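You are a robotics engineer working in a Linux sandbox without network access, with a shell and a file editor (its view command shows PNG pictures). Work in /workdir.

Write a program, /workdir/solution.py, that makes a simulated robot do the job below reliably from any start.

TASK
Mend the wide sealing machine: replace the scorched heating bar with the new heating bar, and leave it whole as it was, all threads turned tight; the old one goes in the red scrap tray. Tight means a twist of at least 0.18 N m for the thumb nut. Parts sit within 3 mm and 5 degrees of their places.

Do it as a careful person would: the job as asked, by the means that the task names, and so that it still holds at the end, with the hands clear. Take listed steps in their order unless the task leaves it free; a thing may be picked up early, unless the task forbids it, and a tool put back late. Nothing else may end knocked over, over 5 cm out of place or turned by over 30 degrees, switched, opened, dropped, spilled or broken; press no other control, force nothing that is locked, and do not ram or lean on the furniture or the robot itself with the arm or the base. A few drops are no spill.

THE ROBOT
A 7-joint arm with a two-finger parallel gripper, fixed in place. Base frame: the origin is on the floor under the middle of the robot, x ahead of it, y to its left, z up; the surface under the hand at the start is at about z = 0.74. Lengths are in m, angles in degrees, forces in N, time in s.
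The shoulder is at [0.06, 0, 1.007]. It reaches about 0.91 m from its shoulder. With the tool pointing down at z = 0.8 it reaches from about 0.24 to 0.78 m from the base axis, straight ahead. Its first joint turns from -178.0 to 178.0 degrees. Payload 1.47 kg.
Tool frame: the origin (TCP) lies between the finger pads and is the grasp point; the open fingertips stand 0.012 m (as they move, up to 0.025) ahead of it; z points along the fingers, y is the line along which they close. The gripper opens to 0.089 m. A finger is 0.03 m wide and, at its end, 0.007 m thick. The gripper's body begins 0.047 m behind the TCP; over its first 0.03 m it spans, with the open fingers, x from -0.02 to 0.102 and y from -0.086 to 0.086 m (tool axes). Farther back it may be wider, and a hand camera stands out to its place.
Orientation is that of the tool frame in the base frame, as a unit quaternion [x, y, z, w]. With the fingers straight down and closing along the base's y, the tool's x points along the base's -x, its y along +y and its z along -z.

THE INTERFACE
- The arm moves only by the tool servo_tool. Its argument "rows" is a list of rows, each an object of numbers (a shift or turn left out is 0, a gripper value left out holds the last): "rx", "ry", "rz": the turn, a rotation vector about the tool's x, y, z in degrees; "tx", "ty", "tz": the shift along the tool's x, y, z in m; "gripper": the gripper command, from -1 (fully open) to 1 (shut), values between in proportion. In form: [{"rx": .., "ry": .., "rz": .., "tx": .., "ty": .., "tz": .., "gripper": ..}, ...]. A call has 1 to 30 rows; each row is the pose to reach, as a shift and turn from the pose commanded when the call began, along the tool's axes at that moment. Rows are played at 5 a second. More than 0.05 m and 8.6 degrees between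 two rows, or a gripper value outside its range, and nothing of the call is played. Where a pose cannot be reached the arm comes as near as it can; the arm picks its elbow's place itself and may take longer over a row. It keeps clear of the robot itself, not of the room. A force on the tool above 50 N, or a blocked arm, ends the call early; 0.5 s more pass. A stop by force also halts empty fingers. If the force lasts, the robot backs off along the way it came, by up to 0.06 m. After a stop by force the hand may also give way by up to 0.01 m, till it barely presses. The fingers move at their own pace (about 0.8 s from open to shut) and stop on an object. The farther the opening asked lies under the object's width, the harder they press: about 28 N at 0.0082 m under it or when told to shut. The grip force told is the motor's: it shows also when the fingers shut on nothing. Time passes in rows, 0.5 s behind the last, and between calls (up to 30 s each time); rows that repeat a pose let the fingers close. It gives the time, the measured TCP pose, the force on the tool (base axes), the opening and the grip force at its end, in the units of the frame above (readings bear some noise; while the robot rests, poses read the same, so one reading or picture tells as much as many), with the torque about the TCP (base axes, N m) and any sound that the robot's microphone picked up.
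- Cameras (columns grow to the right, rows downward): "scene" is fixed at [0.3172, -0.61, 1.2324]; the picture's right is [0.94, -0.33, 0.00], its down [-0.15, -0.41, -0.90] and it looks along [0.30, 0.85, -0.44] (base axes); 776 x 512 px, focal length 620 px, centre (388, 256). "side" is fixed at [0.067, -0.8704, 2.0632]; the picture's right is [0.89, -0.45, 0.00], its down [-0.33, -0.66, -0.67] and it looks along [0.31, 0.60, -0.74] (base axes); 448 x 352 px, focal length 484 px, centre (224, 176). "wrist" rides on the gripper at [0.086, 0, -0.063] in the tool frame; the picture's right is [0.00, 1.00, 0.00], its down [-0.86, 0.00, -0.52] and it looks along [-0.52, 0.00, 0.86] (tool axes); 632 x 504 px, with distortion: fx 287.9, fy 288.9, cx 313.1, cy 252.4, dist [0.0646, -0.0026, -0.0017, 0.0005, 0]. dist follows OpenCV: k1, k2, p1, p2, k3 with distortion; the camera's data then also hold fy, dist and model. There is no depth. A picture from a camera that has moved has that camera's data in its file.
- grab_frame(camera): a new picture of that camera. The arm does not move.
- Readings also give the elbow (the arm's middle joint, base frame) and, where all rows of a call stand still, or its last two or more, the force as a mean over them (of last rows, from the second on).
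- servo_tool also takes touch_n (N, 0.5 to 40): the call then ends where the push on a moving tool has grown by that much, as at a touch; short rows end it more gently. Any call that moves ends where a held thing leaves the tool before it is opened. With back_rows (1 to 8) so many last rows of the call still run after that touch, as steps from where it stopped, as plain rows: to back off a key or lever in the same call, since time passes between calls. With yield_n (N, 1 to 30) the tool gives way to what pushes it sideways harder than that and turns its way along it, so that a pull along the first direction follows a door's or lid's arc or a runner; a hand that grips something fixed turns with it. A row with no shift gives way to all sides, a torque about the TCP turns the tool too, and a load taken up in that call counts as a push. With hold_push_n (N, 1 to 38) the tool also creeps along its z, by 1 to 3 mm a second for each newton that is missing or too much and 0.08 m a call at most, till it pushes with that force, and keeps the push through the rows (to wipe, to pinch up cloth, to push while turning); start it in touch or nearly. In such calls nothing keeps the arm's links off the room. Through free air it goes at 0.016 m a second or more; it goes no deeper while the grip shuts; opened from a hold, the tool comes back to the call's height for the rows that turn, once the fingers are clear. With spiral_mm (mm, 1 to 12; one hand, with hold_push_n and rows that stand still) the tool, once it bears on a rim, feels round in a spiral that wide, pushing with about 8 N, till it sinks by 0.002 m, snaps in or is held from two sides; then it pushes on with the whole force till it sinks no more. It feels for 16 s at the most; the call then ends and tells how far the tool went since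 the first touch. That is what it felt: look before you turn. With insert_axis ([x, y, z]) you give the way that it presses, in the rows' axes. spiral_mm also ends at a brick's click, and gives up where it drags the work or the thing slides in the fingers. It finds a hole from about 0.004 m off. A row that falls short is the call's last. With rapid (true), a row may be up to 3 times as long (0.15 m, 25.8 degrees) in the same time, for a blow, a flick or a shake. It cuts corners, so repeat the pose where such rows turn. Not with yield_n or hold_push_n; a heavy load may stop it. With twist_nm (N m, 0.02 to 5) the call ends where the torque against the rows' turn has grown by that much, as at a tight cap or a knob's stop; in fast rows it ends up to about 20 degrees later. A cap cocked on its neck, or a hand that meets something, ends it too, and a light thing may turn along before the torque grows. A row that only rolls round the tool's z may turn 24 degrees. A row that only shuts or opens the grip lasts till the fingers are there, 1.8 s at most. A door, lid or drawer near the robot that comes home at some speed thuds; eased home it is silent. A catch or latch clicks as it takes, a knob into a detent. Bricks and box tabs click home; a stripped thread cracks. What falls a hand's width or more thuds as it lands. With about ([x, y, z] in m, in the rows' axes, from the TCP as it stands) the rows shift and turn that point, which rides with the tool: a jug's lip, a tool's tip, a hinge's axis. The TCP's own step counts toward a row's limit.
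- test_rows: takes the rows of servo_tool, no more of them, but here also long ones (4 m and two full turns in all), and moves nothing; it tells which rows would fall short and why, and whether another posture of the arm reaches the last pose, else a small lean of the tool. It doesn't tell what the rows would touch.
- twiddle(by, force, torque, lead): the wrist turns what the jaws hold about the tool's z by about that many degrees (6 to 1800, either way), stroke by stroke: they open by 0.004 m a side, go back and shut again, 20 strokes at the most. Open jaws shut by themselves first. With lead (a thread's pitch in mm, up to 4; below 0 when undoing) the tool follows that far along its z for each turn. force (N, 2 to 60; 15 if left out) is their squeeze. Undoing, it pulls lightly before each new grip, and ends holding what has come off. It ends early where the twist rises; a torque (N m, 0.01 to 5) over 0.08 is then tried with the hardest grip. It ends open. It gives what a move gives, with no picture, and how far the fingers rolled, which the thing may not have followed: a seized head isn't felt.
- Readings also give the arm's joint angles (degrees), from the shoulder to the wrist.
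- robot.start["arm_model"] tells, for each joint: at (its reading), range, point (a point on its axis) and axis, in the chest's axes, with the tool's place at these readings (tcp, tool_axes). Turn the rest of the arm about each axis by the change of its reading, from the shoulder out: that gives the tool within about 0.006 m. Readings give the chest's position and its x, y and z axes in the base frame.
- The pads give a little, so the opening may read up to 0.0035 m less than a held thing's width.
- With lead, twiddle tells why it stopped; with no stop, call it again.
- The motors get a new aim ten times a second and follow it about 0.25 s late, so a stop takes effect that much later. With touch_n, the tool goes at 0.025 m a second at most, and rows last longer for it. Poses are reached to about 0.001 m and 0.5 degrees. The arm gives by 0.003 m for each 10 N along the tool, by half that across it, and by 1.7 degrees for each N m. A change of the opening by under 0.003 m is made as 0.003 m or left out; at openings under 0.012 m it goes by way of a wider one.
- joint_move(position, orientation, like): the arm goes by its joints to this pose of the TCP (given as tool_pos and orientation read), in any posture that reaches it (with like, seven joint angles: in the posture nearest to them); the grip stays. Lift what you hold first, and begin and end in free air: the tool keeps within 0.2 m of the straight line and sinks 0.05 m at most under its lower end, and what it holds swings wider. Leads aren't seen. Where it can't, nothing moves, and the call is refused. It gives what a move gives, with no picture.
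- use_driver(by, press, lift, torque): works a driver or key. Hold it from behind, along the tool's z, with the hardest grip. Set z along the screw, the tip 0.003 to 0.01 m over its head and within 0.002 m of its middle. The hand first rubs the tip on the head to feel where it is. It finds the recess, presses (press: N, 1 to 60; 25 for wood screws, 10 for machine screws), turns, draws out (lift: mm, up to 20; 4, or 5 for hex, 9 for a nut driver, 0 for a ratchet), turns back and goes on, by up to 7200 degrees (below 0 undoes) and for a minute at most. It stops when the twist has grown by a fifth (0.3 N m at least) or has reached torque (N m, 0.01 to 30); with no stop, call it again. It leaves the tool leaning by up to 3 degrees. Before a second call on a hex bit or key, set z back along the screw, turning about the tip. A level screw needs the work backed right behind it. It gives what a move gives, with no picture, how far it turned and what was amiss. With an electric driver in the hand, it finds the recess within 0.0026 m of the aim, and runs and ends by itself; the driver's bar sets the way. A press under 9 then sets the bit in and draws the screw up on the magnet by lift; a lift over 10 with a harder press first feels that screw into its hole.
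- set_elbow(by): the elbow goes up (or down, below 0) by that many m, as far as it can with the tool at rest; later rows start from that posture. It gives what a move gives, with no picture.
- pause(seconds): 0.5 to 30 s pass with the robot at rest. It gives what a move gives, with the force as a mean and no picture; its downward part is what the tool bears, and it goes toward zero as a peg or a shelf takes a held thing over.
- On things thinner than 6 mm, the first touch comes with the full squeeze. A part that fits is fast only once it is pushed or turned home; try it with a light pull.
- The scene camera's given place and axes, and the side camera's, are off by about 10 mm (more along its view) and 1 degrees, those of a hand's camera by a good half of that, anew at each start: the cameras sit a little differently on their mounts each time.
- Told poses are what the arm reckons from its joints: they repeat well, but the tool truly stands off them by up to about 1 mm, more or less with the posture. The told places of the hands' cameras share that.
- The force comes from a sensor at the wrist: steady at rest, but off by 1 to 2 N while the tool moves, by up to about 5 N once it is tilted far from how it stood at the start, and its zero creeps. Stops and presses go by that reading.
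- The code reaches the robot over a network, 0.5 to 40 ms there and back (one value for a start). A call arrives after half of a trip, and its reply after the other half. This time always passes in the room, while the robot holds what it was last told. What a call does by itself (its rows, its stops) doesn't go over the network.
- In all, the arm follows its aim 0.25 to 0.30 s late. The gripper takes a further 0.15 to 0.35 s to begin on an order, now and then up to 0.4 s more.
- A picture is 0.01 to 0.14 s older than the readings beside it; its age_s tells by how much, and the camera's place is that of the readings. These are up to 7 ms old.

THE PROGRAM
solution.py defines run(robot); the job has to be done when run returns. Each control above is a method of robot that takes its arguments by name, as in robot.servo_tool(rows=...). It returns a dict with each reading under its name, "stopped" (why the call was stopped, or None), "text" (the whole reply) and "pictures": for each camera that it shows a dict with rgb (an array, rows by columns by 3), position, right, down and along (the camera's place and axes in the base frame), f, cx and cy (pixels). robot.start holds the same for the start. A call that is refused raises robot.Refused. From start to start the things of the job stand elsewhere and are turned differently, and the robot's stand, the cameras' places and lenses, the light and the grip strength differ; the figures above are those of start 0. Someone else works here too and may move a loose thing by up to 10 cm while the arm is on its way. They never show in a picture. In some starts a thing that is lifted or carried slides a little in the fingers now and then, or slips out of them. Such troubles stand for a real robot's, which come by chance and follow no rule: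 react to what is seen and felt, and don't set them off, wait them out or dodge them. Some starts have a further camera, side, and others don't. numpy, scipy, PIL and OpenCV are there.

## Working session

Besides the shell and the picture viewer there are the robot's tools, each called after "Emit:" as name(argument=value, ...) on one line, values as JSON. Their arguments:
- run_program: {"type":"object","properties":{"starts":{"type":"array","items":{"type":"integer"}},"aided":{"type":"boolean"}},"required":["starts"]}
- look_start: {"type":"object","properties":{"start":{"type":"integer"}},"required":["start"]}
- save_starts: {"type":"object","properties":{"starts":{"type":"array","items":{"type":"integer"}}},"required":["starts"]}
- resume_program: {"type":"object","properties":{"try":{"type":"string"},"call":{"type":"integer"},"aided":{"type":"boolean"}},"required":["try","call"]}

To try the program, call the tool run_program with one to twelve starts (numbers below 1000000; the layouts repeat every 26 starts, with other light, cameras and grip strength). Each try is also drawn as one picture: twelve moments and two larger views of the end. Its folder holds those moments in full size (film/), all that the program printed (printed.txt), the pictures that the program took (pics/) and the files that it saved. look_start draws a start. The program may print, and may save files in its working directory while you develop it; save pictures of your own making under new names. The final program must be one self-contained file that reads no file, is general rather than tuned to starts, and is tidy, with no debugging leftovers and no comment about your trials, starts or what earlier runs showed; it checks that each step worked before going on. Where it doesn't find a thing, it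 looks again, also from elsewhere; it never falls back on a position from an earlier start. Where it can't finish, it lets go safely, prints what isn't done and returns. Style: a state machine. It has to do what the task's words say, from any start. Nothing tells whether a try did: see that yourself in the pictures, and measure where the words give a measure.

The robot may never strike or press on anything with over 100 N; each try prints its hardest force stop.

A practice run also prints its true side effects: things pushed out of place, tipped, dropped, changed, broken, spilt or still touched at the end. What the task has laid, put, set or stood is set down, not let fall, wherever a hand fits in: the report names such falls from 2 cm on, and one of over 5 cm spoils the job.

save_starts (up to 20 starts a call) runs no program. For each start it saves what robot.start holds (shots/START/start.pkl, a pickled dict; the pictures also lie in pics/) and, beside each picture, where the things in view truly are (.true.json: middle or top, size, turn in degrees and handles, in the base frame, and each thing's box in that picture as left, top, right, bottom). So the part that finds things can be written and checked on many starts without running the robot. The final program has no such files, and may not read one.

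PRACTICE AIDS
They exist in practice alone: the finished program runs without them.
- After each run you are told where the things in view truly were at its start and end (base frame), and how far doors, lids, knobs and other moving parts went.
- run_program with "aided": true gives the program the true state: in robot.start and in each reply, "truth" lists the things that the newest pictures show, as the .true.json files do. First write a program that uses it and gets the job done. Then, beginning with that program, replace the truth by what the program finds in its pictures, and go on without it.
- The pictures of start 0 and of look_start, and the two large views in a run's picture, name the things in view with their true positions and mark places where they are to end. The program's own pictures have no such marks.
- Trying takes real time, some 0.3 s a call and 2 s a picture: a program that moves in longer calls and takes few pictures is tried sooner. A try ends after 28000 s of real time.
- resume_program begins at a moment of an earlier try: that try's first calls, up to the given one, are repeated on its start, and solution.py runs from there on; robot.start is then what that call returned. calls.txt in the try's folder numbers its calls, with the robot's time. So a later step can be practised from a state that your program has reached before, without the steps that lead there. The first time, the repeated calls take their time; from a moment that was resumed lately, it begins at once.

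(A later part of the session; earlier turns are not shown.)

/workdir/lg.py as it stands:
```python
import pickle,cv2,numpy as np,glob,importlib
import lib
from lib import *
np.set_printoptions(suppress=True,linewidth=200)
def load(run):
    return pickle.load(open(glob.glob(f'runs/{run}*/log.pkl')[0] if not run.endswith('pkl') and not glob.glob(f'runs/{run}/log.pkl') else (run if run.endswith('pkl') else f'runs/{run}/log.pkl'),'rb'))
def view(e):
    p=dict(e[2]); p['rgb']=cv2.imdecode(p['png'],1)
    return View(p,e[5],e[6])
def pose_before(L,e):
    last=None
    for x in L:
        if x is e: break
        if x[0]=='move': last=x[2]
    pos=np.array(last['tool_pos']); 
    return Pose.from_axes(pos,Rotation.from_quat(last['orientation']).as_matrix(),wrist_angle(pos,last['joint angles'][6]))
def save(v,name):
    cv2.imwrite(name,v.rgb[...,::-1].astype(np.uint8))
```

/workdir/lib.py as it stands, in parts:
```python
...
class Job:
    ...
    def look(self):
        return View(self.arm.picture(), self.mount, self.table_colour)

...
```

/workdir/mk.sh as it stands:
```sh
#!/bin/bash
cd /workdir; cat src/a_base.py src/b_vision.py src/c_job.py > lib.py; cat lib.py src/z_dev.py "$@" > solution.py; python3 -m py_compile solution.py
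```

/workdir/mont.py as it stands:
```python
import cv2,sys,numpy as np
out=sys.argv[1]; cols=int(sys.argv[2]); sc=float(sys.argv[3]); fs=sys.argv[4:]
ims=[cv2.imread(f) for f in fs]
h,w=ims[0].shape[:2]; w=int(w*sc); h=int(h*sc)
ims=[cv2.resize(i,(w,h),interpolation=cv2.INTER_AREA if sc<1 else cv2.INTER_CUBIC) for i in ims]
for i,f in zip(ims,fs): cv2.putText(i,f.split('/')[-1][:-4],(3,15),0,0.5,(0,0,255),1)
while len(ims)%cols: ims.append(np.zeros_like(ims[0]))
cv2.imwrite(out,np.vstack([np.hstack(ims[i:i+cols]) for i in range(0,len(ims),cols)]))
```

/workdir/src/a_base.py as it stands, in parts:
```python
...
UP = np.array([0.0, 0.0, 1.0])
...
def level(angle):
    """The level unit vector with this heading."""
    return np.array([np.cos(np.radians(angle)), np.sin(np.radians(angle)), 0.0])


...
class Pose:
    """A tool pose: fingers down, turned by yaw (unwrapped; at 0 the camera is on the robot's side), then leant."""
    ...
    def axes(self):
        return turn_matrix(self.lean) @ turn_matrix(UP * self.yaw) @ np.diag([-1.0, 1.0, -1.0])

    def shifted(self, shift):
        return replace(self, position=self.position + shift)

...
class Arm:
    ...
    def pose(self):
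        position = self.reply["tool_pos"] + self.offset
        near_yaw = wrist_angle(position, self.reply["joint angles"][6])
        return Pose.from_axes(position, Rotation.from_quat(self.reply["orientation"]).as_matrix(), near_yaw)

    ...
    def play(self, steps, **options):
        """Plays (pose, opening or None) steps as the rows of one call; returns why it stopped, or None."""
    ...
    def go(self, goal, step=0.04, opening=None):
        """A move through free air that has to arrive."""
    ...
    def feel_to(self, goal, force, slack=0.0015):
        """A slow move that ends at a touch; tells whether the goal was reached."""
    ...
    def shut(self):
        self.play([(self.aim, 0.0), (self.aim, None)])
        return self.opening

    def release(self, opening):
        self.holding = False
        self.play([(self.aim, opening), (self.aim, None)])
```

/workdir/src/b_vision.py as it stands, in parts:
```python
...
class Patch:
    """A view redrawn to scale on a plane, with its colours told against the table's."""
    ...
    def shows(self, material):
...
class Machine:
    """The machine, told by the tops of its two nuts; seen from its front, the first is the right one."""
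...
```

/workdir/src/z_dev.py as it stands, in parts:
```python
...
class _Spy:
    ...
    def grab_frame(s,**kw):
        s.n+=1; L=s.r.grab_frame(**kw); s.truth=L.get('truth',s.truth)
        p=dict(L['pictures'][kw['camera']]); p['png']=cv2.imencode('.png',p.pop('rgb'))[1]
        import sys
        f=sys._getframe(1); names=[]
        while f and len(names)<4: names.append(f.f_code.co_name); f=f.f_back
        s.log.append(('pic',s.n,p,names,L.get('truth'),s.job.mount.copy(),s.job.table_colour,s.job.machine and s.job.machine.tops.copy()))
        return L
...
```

View /workdir/v/m.png

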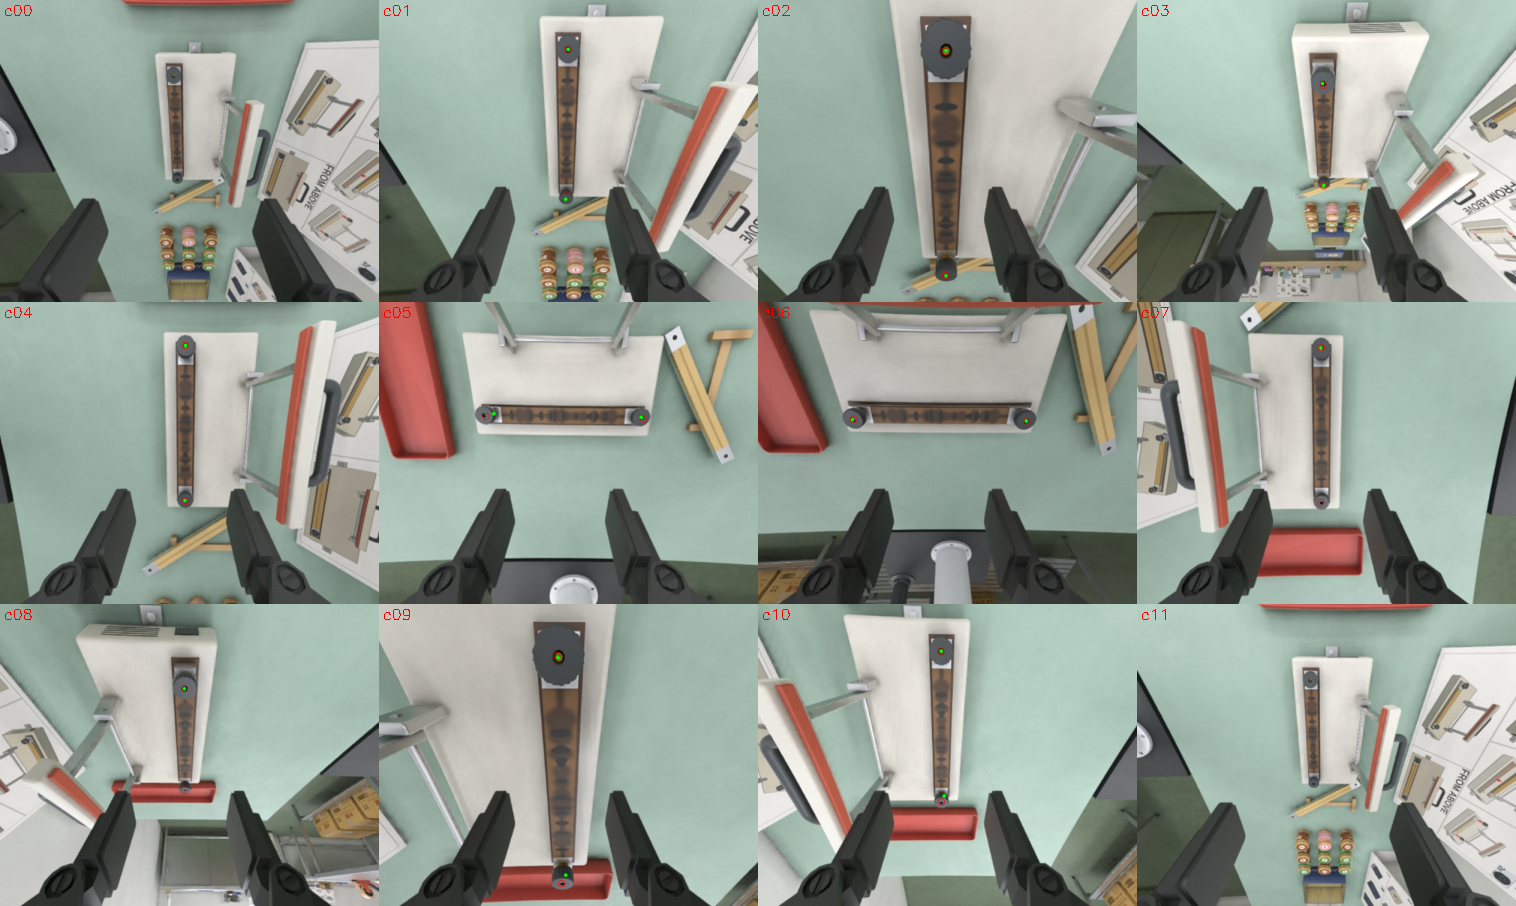

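```bash
cd /workdir && python3 - <<'EOF'
from lg import *
L=load('012_start0'); e=[e for e in L if e[0]=='pic'][-1]
open('d2.py','w').write(f'''
def _dev(job,spy):
    job.mount=np.array({e[5].tolist()}); job.table_colour=np.array({e[6].tolist()}); job.machine=Machine(np.array({e[7].tolist()}))
'''+'''
    arm=job.arm; T=job.table
    def nut():
        t=[t for t in spy.truth if t['name']=='thumb nut' and t['centre'][1]>0.12]
        return t[0] if t else None
    def show(tag):
        print(tag,np.round(arm.pose.position,4),np.round(arm.pose.lean,1),arm.opening,arm.force,nut(),arm.reply['joint angles'])
    def peek(c,yaw,hs=(0.12,)):
        for h in hs:
            arm.go(Pose(np.r_[c[:2],T+h]+0.06*level(yaw),yaw),opening=0.06); job.look()
    c=np.array([0.411,0.233,T+0.01]); yaw=90.0
    arm.go(arm.aim.shifted(UP*0.06),opening=0.06)
    arm.go(Pose(np.array([0.41,0.2,0.95]),yaw))
    peek(c,yaw,(0.25,0.12,0.06)); show('start')
    def P(c,a):
        p=Pose(c,yaw,a*level(yaw+90)); return p.shifted(-p.axes@np.array([0.002,0,0.0225]))
    def tilt(c,a0,a1):
        n=int(np.ceil(abs(a1-a0)/8)); arm.play([(P(c,a0+(a1-a0)*(i+1)/n),None) for i in range(n)]+[(P(c,a1),None)])
    for step,(h0,h1) in enumerate(((0.010,0.0135),(0.0135,0.010))):
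        c=np.array(nut()['centre']); c[2]=T+h0
        arm.go(P(c+UP*0.04,0),opening=0.037); tilt(c+UP*0.04,0,-32); show('tilted')
        print(arm.feel_to(P(c,-32),5)); show('down'); spy.grab_frame(camera='scene')
        arm.shut(); show('shut'); arm.holding=True
        arm.go(P(c+UP*0.015,-32),step=0.008); tilt(c+UP*0.015,-32,48); job.look(); show('over')
        c[2]=T+h1
        print(arm.feel_to(P(c-UP*0.002,48),4)); show('set'); spy.grab_frame(camera='scene')
        arm.release(0.037); job.look(); show('released')
        arm.go(P(c+UP*0.04,48),step=0.01); tilt(c+UP*0.04,48,0)
        peek(c,yaw,(0.06,0.12,0.25)); show('after')
        if step==0:
            for y in (130.,180.,270.): peek(c,y)
            arm.go(Pose(c+UP*0.1,yaw))
''')
EOF
./mk.sh d2.py
```

```text
(no output)
```

Emit:
resume_program(try="012_start0", call=130, aided=true)

```text
start 0: the program ran to its end; ended at 361 s after 57 calls; force stops 0; side effects: none; picture: runs/013_start0/film.png
truly, at the start (base frame, m): new heating bar middle [0.53, -0.106, 0.746], turned -8.0 degrees; thumb nut middle [0.53, 0.198, 0.817], turned -90.0 degrees; thumb nut middle [0.53, -0.038, 0.817], turned -90.0 degrees; scorched heating bar middle [0.53, 0.08, 0.801], turned -90.0 degrees; scrap tray top [0.59, 0.35, 0.744], turned -90.0 degrees; press bar middle [0.649, 0.08, 0.908], turned to 100.0 degrees (shut 0.0, open 100.0); red scrap tray middle [0.59, 0.35, 0.754], turned -90.0 degrees
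truly, at the end (base frame, m): new heating bar middle [0.53, -0.106, 0.746], turned -8.0 degrees; thumb nut middle [0.408, 0.236, 0.75], turned -107.0 degrees; thumb nut middle [0.42, 0.01, 0.75], turned -12.0 degrees; scorched heating bar middle [0.53, 0.08, 0.801], turned -90.0 degrees; scrap tray top [0.59, 0.35, 0.744], turned -90.0 degrees; red scrap tray middle [0.59, 0.35, 0.754], turned -90.0 degrees; press bar middle [0.649, 0.08, 0.908], turned to 100.0 degrees (shut 0.0, open 100.0)
truly, parts that move: press bar turns from 0 (shut) to 100 (open) degrees: 100 at the start, 100 to 100 on the way, 100 at the end
ilted [0.4088 0.2236 0.8136] [31.9  0.2 -0. ] 0.0367 [0.4 0.5 0.6] {'name': 'thumb nut', 'centre': [0.409, 0.234, 0.754], 'size': [0.027, 0.027, 0.02], 'yaw': -180.0, 'tilt': 90, 'foot_top_z': [0.736, 0.771]} [5.8, 3.0, 18.0, 146.1, 61.0, 32.6, 60.4]
True
down [0.4088 0.2235 0.7731] [31.9  0.3 -0. ] 0.0367 [0.  0.6 0.8] {'name': 'thumb nut', 'centre': [0.409, 0.234, 0.754], 'size': [0.027, 0.027, 0.02], 'yaw': -180.0, 'tilt': 90, 'foot_top_z': [0.736, 0.771]} [6.0, 10.9, 18.8, 144.7, 67.8, 27.7, 51.9]
shut [0.4088 0.2234 0.7731] [31.9  0.3 -0. ] 0.0265 [0.1 0.9 0.8] {'name': 'thumb nut', 'centre': [0.409, 0.234, 0.753], 'size': [0.027, 0.027, 0.02], 'yaw': -180.0, 'tilt': 90, 'foot_top_z': [0.736, 0.77]} [6.0, 10.9, 18.8, 144.7, 67.8, 27.7, 51.9]
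over [0.409  0.2521 0.7819] [-48.2  -0.2   0. ] 0.0265 [0.4 0.3 0.2] {'name': 'thumb nut', 'centre': [0.409, 0.234, 0.767], 'size': [0.027, 0.027, 0.02], 'yaw': -108.0, 'tilt': 10, 'foot_top_z': [0.754, 0.78]} [44.8, 37.7, 7.1, 101.6, -31.9, 84.2, 158.2]
   !! 45 351.0 [0.4088, 0.2514, 0.7682] 0.0265 stopped in row 6: the force on the tool changed by as much as was asked; the commanded pose now lies on the row's line, as far along as the tool got {'stopped in row 6': "the force on the tool changed by as much as was asked; the commanded pose now lies on the row's line, as far along as the tool got"}
   !! 46 352.0 [0.4087, 0.2514, 0.7682] 0.0265 stopped in row 2: the force on the tool changed by as much as was asked; the commanded pose now lies on the row's line, as far along as the tool got {'stopped in row 2': "the force on the tool changed by as much as was asked; the commanded pose now lies on the row's line, as far along as the tool got"}
False
set [0.4086 0.2521 0.7681] [-48.2  -0.    0. ] 0.0265 [-0.1  0.2  1.3] {'name': 'thumb nut', 'centre': [0.409, 0.234, 0.753], 'size': [0.027, 0.027, 0.02], 'yaw': -108.0, 'tilt': 10, 'foot_top_z': [0.741, 0.766]} [45.0, 39.4, 6.8, 101.4, -32.0, 82.8, 158.7]
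released [0.4086 0.2521 0.7681] [-48.2  -0.    0. ] 0.0371 [0.4 0.4 0.8] {'name': 'thumb nut', 'centre': [0.408, 0.236, 0.75], 'size': [0.027, 0.027, 0.02], 'yaw': -107.0, 'tilt': 0, 'foot_top_z': [0.74, 0.76]} [45.0, 39.4, 6.8, 101.4, -32.0, 82.8, 158.8]
after [0.4088 0.2939 0.99  ] [-0.1  0.1  0. ] 0.0605 [0.2 0.4 0.7] {'name': 'thumb nut', 'centre': [0.408, 0.236, 0.75], 'size': [0.027, 0.027, 0.02], 'yaw': -107.0, 'tilt': 0, 'foot_top_z': [0.74, 0.76]} [26.9, -3.4, 12.9, 116.8, 0.8, 66.6, 129.4]
real 95 calls 57
```

```bash
cd /workdir; grep -v '!!' runs/013_start0/printed.txt | head -12 | sed "s/'name': 'thumb nut', //; s/'size': \[0.027, 0.027, 0.02\], //" | cut -c1-220; ls runs/013_start0/pics | grep png | tr '\n' ' '; python3 - <<'EOF'
from lg import *
L=load('013_start0'); P=[e for e in L if e[0]=='pic']
fs=[]
for e in P:
    im=cv2.imdecode(e[2]['png'],1)[...,::-1]
    if im.shape[1]>700: im=cv2.resize(im[130:382,120:436],(632,504),interpolation=cv2.INTER_CUBIC)
    cv2.imwrite(f'v/n{e[1]:02d}.png',im); fs.append(f'v/n{e[1]:02d}.png')
import os; os.system('python3 mont.py v/m.png 5 0.55 '+' '.join(fs))
EOF
```

```text
start [0.4107 0.2928 0.7987] [-0.1 -0.1  0. ] 0.0598 [0.  0.2 0.8] {'centre': [0.411, 0.233, 0.75], 'yaw': 119.0, 'tilt': 180, 'foot_top_z': [0.74, 0.76]} [-1.8, 18.0, 41.5, 130.6, -19.9, 37.4, 144.1]
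tilted [0.4112 0.2232 0.8097] [32.2 -0.   0. ] 0.0367 [0.4 0.3 0.9] {'centre': [0.411, 0.233, 0.75], 'yaw': 119.0, 'tilt': 180, 'foot_top_z': [0.74, 0.76]} [-30.4, 6.3, 54.2, 146.4, 57.9, 29.1, 61.6]
True
down [0.4113 0.2227 0.7698] [32.2 -0.   0. ] 0.0367 [-0.1  0.1  1.1] {'centre': [0.411, 0.233, 0.75], 'yaw': 119.0, 'tilt': 180, 'foot_top_z': [0.74, 0.76]} [-30.1, 18.5, 54.5, 146.1, 55.3, 18.1, 59.0]
shut [0.4113 0.2227 0.7698] [32.2 -0.   0. ] 0.0269 [0.2 0.2 1.1] {'centre': [0.411, 0.233, 0.75], 'yaw': 119.0, 'tilt': 180, 'foot_top_z': [0.74, 0.76]} [-30.1, 18.5, 54.6, 146.1, 55.3, 18.1, 59.0]
over [0.4108 0.2511 0.7789] [-48.1  -0.2   0. ] 0.0269 [0.2 0.2 0.2] {'centre': [0.411, 0.233, 0.764], 'yaw': 163.0, 'tilt': 100, 'foot_top_z': [0.744, 0.784]} [33.8, 40.0, 20.1, 100.7, -38.5, 87.8, 162.4]
False
set [0.4109 0.2511 0.7693] [-48.   -0.2   0. ] 0.0269 [0.3 0.4 0.3] {'centre': [0.411, 0.233, 0.755], 'yaw': 170.0, 'tilt': 96, 'foot_top_z': [0.735, 0.774]} [34.0, 41.1, 19.6, 100.6, -38.6, 86.8, 162.7]
released [0.4108 0.2513 0.7693] [-48.   -0.2   0. ] 0.0367 [0.2 0.2 0.5] {'centre': [0.409, 0.234, 0.754], 'yaw': -180.0, 'tilt': 90, 'foot_top_z': [0.736, 0.771]} [34.0, 41.1, 19.6, 100.6, -38.6, 86.8, 162.7]
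after [0.411  0.2931 0.9899] [-0.1 -0.1  0. ] 0.0598 [0.  0.1 0.9] {'centre': [0.409, 0.234, 0.754], 'yaw': -180.0, 'tilt': 90, 'foot_top_z': [0.736, 0.771]} [11.7, -3.7, 27.5, 116.8, 1.7, 66.5, 128.4]
tilted [0.4088 0.2236 0.8136] [31.9  0.2 -0. ] 0.0367 [0.4 0.5 0.6] {'centre': [0.409, 0.234, 0.754], 'yaw': -180.0, 'tilt': 90, 'foot_top_z': [0.736, 0.771]} [5.8, 3.0, 18.0, 146.1, 61.0, 32.6, 60.4]
True
169_wrist.png 171_wrist.png 173_wrist.png 178_scene.png 182_wrist.png 185_scene.png 187_wrist.png 191_wrist.png 193_wrist.png 195_wrist.png 197_wrist.png 199_wrist.png 201_wrist.png 207_scene.png 211_wrist.png 214_scene.png 216_wrist.png 220_wrist.png 222_wrist.png 224_wrist.png 
```

View /workdir/v/m.png

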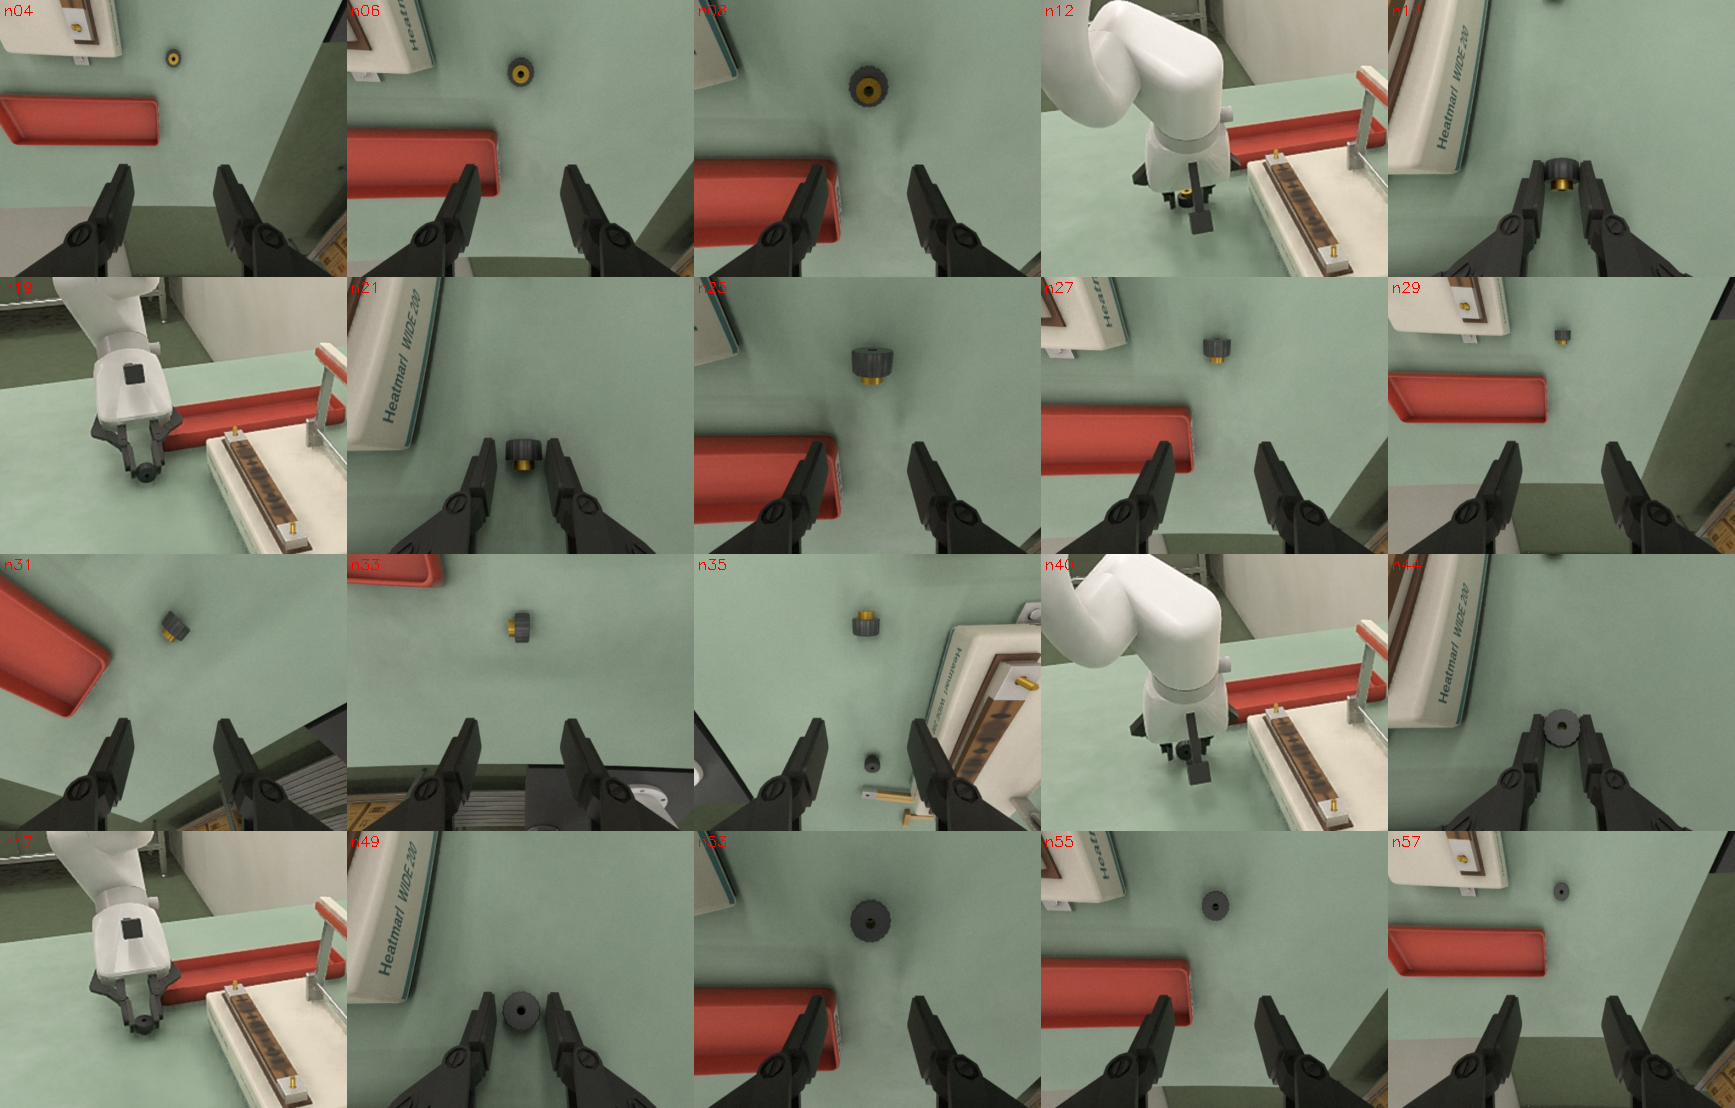

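```bash
cd /workdir && python3 - <<'EOF'
from lg import *
fs=[]
for s in (1,2,3):
    L=load(f'012_start{s}')
    e=[e for e in L if e[0]=='pic' and e[3][1]=='scrap_old_bar'][-1]
    v=view(e); save(v,f'v/t{s}.png'); fs.append(f'v/t{s}.png')
    e=[e for e in L if e[0]=='pic' and e[3][1]=='start_nut'][-1]
    v=view(e); save(v,f'v/u{s}.png')
L=load('013_start0')
for n in (25,33,8):
    e=[e for e in L if e[0]=='pic' and e[1]==n][0]; v=view(e)
    c=np.array([0.409,0.234,0.7535 if n!=8 else 0.76]); P=Patch(v,c,0.02,0.0001,blur=0.0005)
    cv2.imwrite(f'v/w{n}.png',cv2.resize(P.rgb[...,::-1].astype(np.uint8),(504,504))[:,:].copy() if 0 else np.pad(P.rgb[...,::-1].astype(np.uint8),((0,103),(0,231),(0,0))))
    m=P.blue<-0.5
    print(n,'brass',np.percentile(P.light[m],[5,50,95]),np.percentile(P.red[m],[5,50,95]),np.percentile(P.blue[m],[5,50,95]), 'dia',2*np.sqrt(m.sum()/np.pi)*0.1)
    m=P.shows('nut')>0; print('   dark',np.percentile(P.light[m],[1,50,99]),np.percentile(P.red[m],[5,50,95]),np.percentile(P.blue[m],[5,50,95]))
EOF
python3 mont.py v/m.png 3 0.8 v/t1.png v/t2.png v/t3.png v/u1.png v/u2.png v/u3.png v/w25.png v/w33.png v/w8.png
```

```text
Traceback (most recent call last):
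  File "<stdin>", line 5, in <module>
IndexError: list index out of range
[ WARN:0@0.005] global loadsave.cpp:275 findDecoder imread_('v/t1.png'): can't open/read file: check file path/integrity
[ WARN:0@0.005] global loadsave.cpp:275 findDecoder imread_('v/t2.png'): can't open/read file: check file path/integrity
[ WARN:0@0.005] global loadsave.cpp:275 findDecoder imread_('v/t3.png'): can't open/read file: check file path/integrity
[ WARN:0@0.005] global loadsave.cpp:275 findDecoder imread_('v/u1.png'): can't open/read file: check file path/integrity
[ WARN:0@0.005] global loadsave.cpp:275 findDecoder imread_('v/u2.png'): can't open/read file: check file path/integrity
[ WARN:0@0.005] global loadsave.cpp:275 findDecoder imread_('v/u3.png'): can't open/read file: check file path/integrity
[ WARN:0@0.005] global loadsave.cpp:275 findDecoder imread_('v/w25.png'): can't open/read file: check file path/integrity
[ WARN:0@0.005] global loadsave.cpp:275 findDecoder imread_('v/w33.png'): can't open/read file: check file path/integrity
[ WARN:0@0.005] global loadsave.cpp:275 findDecoder imread_('v/w8.png'): can't open/read file: check file path/integrity
Traceback (most recent call last):
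  File "/workdir/mont.py", line 4, in <module>
    h,w=ims[0].shape[:2]; w=int(w*sc); h=int(h*sc)
        ^^^^^^^^^^^^
AttributeError: 'NoneType' object has no attribute 'shape'
```

View /workdir/v/m.png

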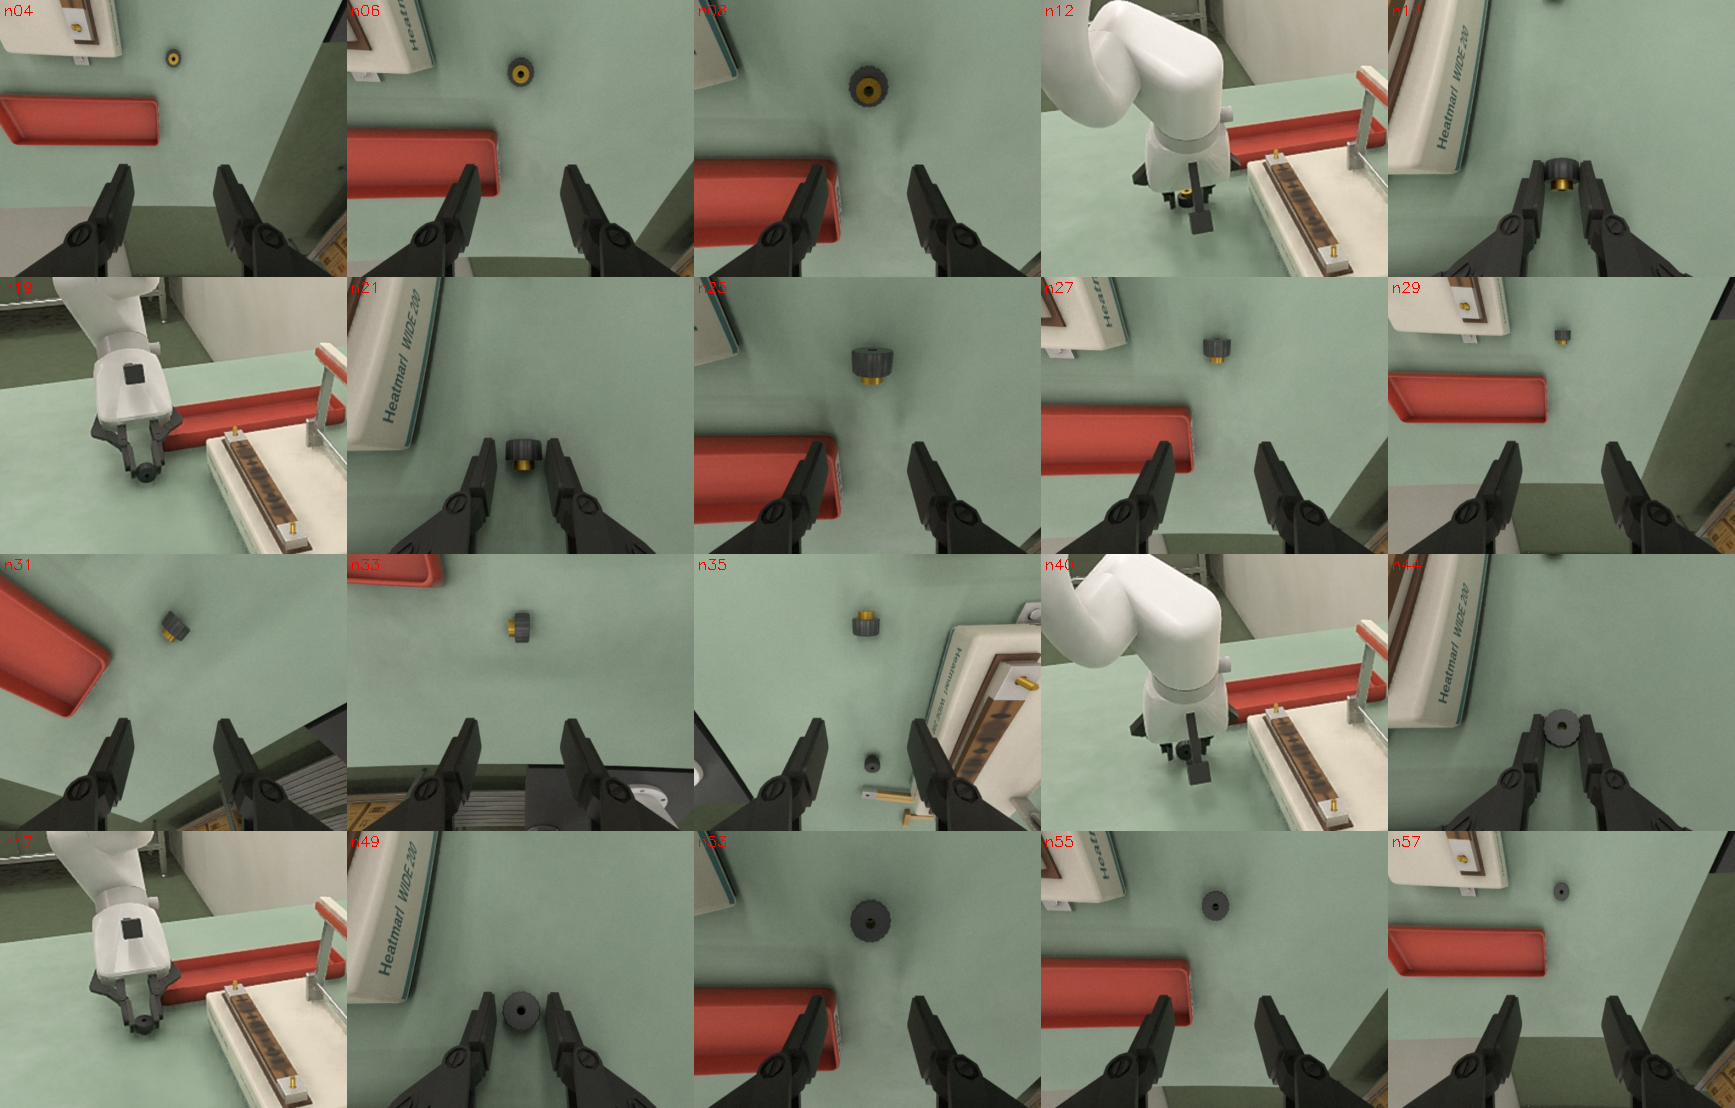

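```bash
cd /workdir && python3 - <<'EOF'
from lg import *
fs=[]
for s in (1,2,3):
    L=load(f'012_start{s}')
    e=[e for e in L if e[0]=='pic' and 'scrap_old_bar' in e[3]][-1]
    v=view(e); save(v,f'v/t{s}.png'); fs.append(f'v/t{s}.png')
    e=[e for e in L if e[0]=='pic' and 'start_nut' in e[3]][-1]
    v=view(e); save(v,f'v/u{s}.png')
L=load('013_start0')
for n in (25,33,8):
    e=[e for e in L if e[0]=='pic' and e[1]==n][0]; v=view(e)
    c=np.array([0.409,0.234,0.7535 if n!=8 else 0.76]); P=Patch(v,c,0.02,0.0001,blur=0.0005)
    cv2.imwrite(f'v/w{n}.png',np.pad(P.rgb[...,::-1].astype(np.uint8),((0,103),(0,231),(0,0))))
    m=P.blue<-0.5
    print(n,'brass',np.percentile(P.light[m],[5,50,95]),np.percentile(P.red[m],[5,50,95]),np.percentile(P.blue[m],[5,50,95]), 'dia',2*np.sqrt(m.sum()/np.pi)*0.1)
    m=P.shows('nut')>0; print('   dark',np.percentile(P.light[m],[1,50,99]),np.percentile(P.red[m],[5,50,95]),np.percentile(P.blue[m],[5,50,95]))
EOF
python3 mont.py v/m.png 3 0.7 v/t1.png v/t2.png v/t3.png v/u1.png v/u2.png v/u3.png v/w25.png v/w33.png v/w8.png
```

```text
25 brass [-0.66061786 -0.48787426 -0.11562334] [0.2228201  0.31300166 0.35225913] [-1.10880005 -0.88035111 -0.54593123] dia 8.854721405261225
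   dark [-1.1373972  -0.99118507 -0.57165405] [-0.00750124  0.07409423  0.09252152] [-0.01175114  0.06480032  0.08806771]
33 brass [-0.60169492 -0.28745089  0.03046132] [0.20506524 0.30013952 0.3322132 ] [-1.04872659 -0.84844621 -0.54310647] dia 9.950871288186457
   dark [-0.97014168 -0.76580738 -0.44437389] [-0.00245144  0.06905737  0.095841  ] [-0.00455672  0.07717526  0.10223814]
8 brass [-1.39984586 -0.78328609 -0.70839272] [0.23909158 0.34638128 0.36171555] [-1.24968822 -1.10936037 -0.59281766] dia 15.533564501516086
   dark [-1.28986342 -1.14658661 -0.4639852 ] [-0.01417768  0.06687753  0.11085024] [-0.01690291  0.04594365  0.08190517]
```

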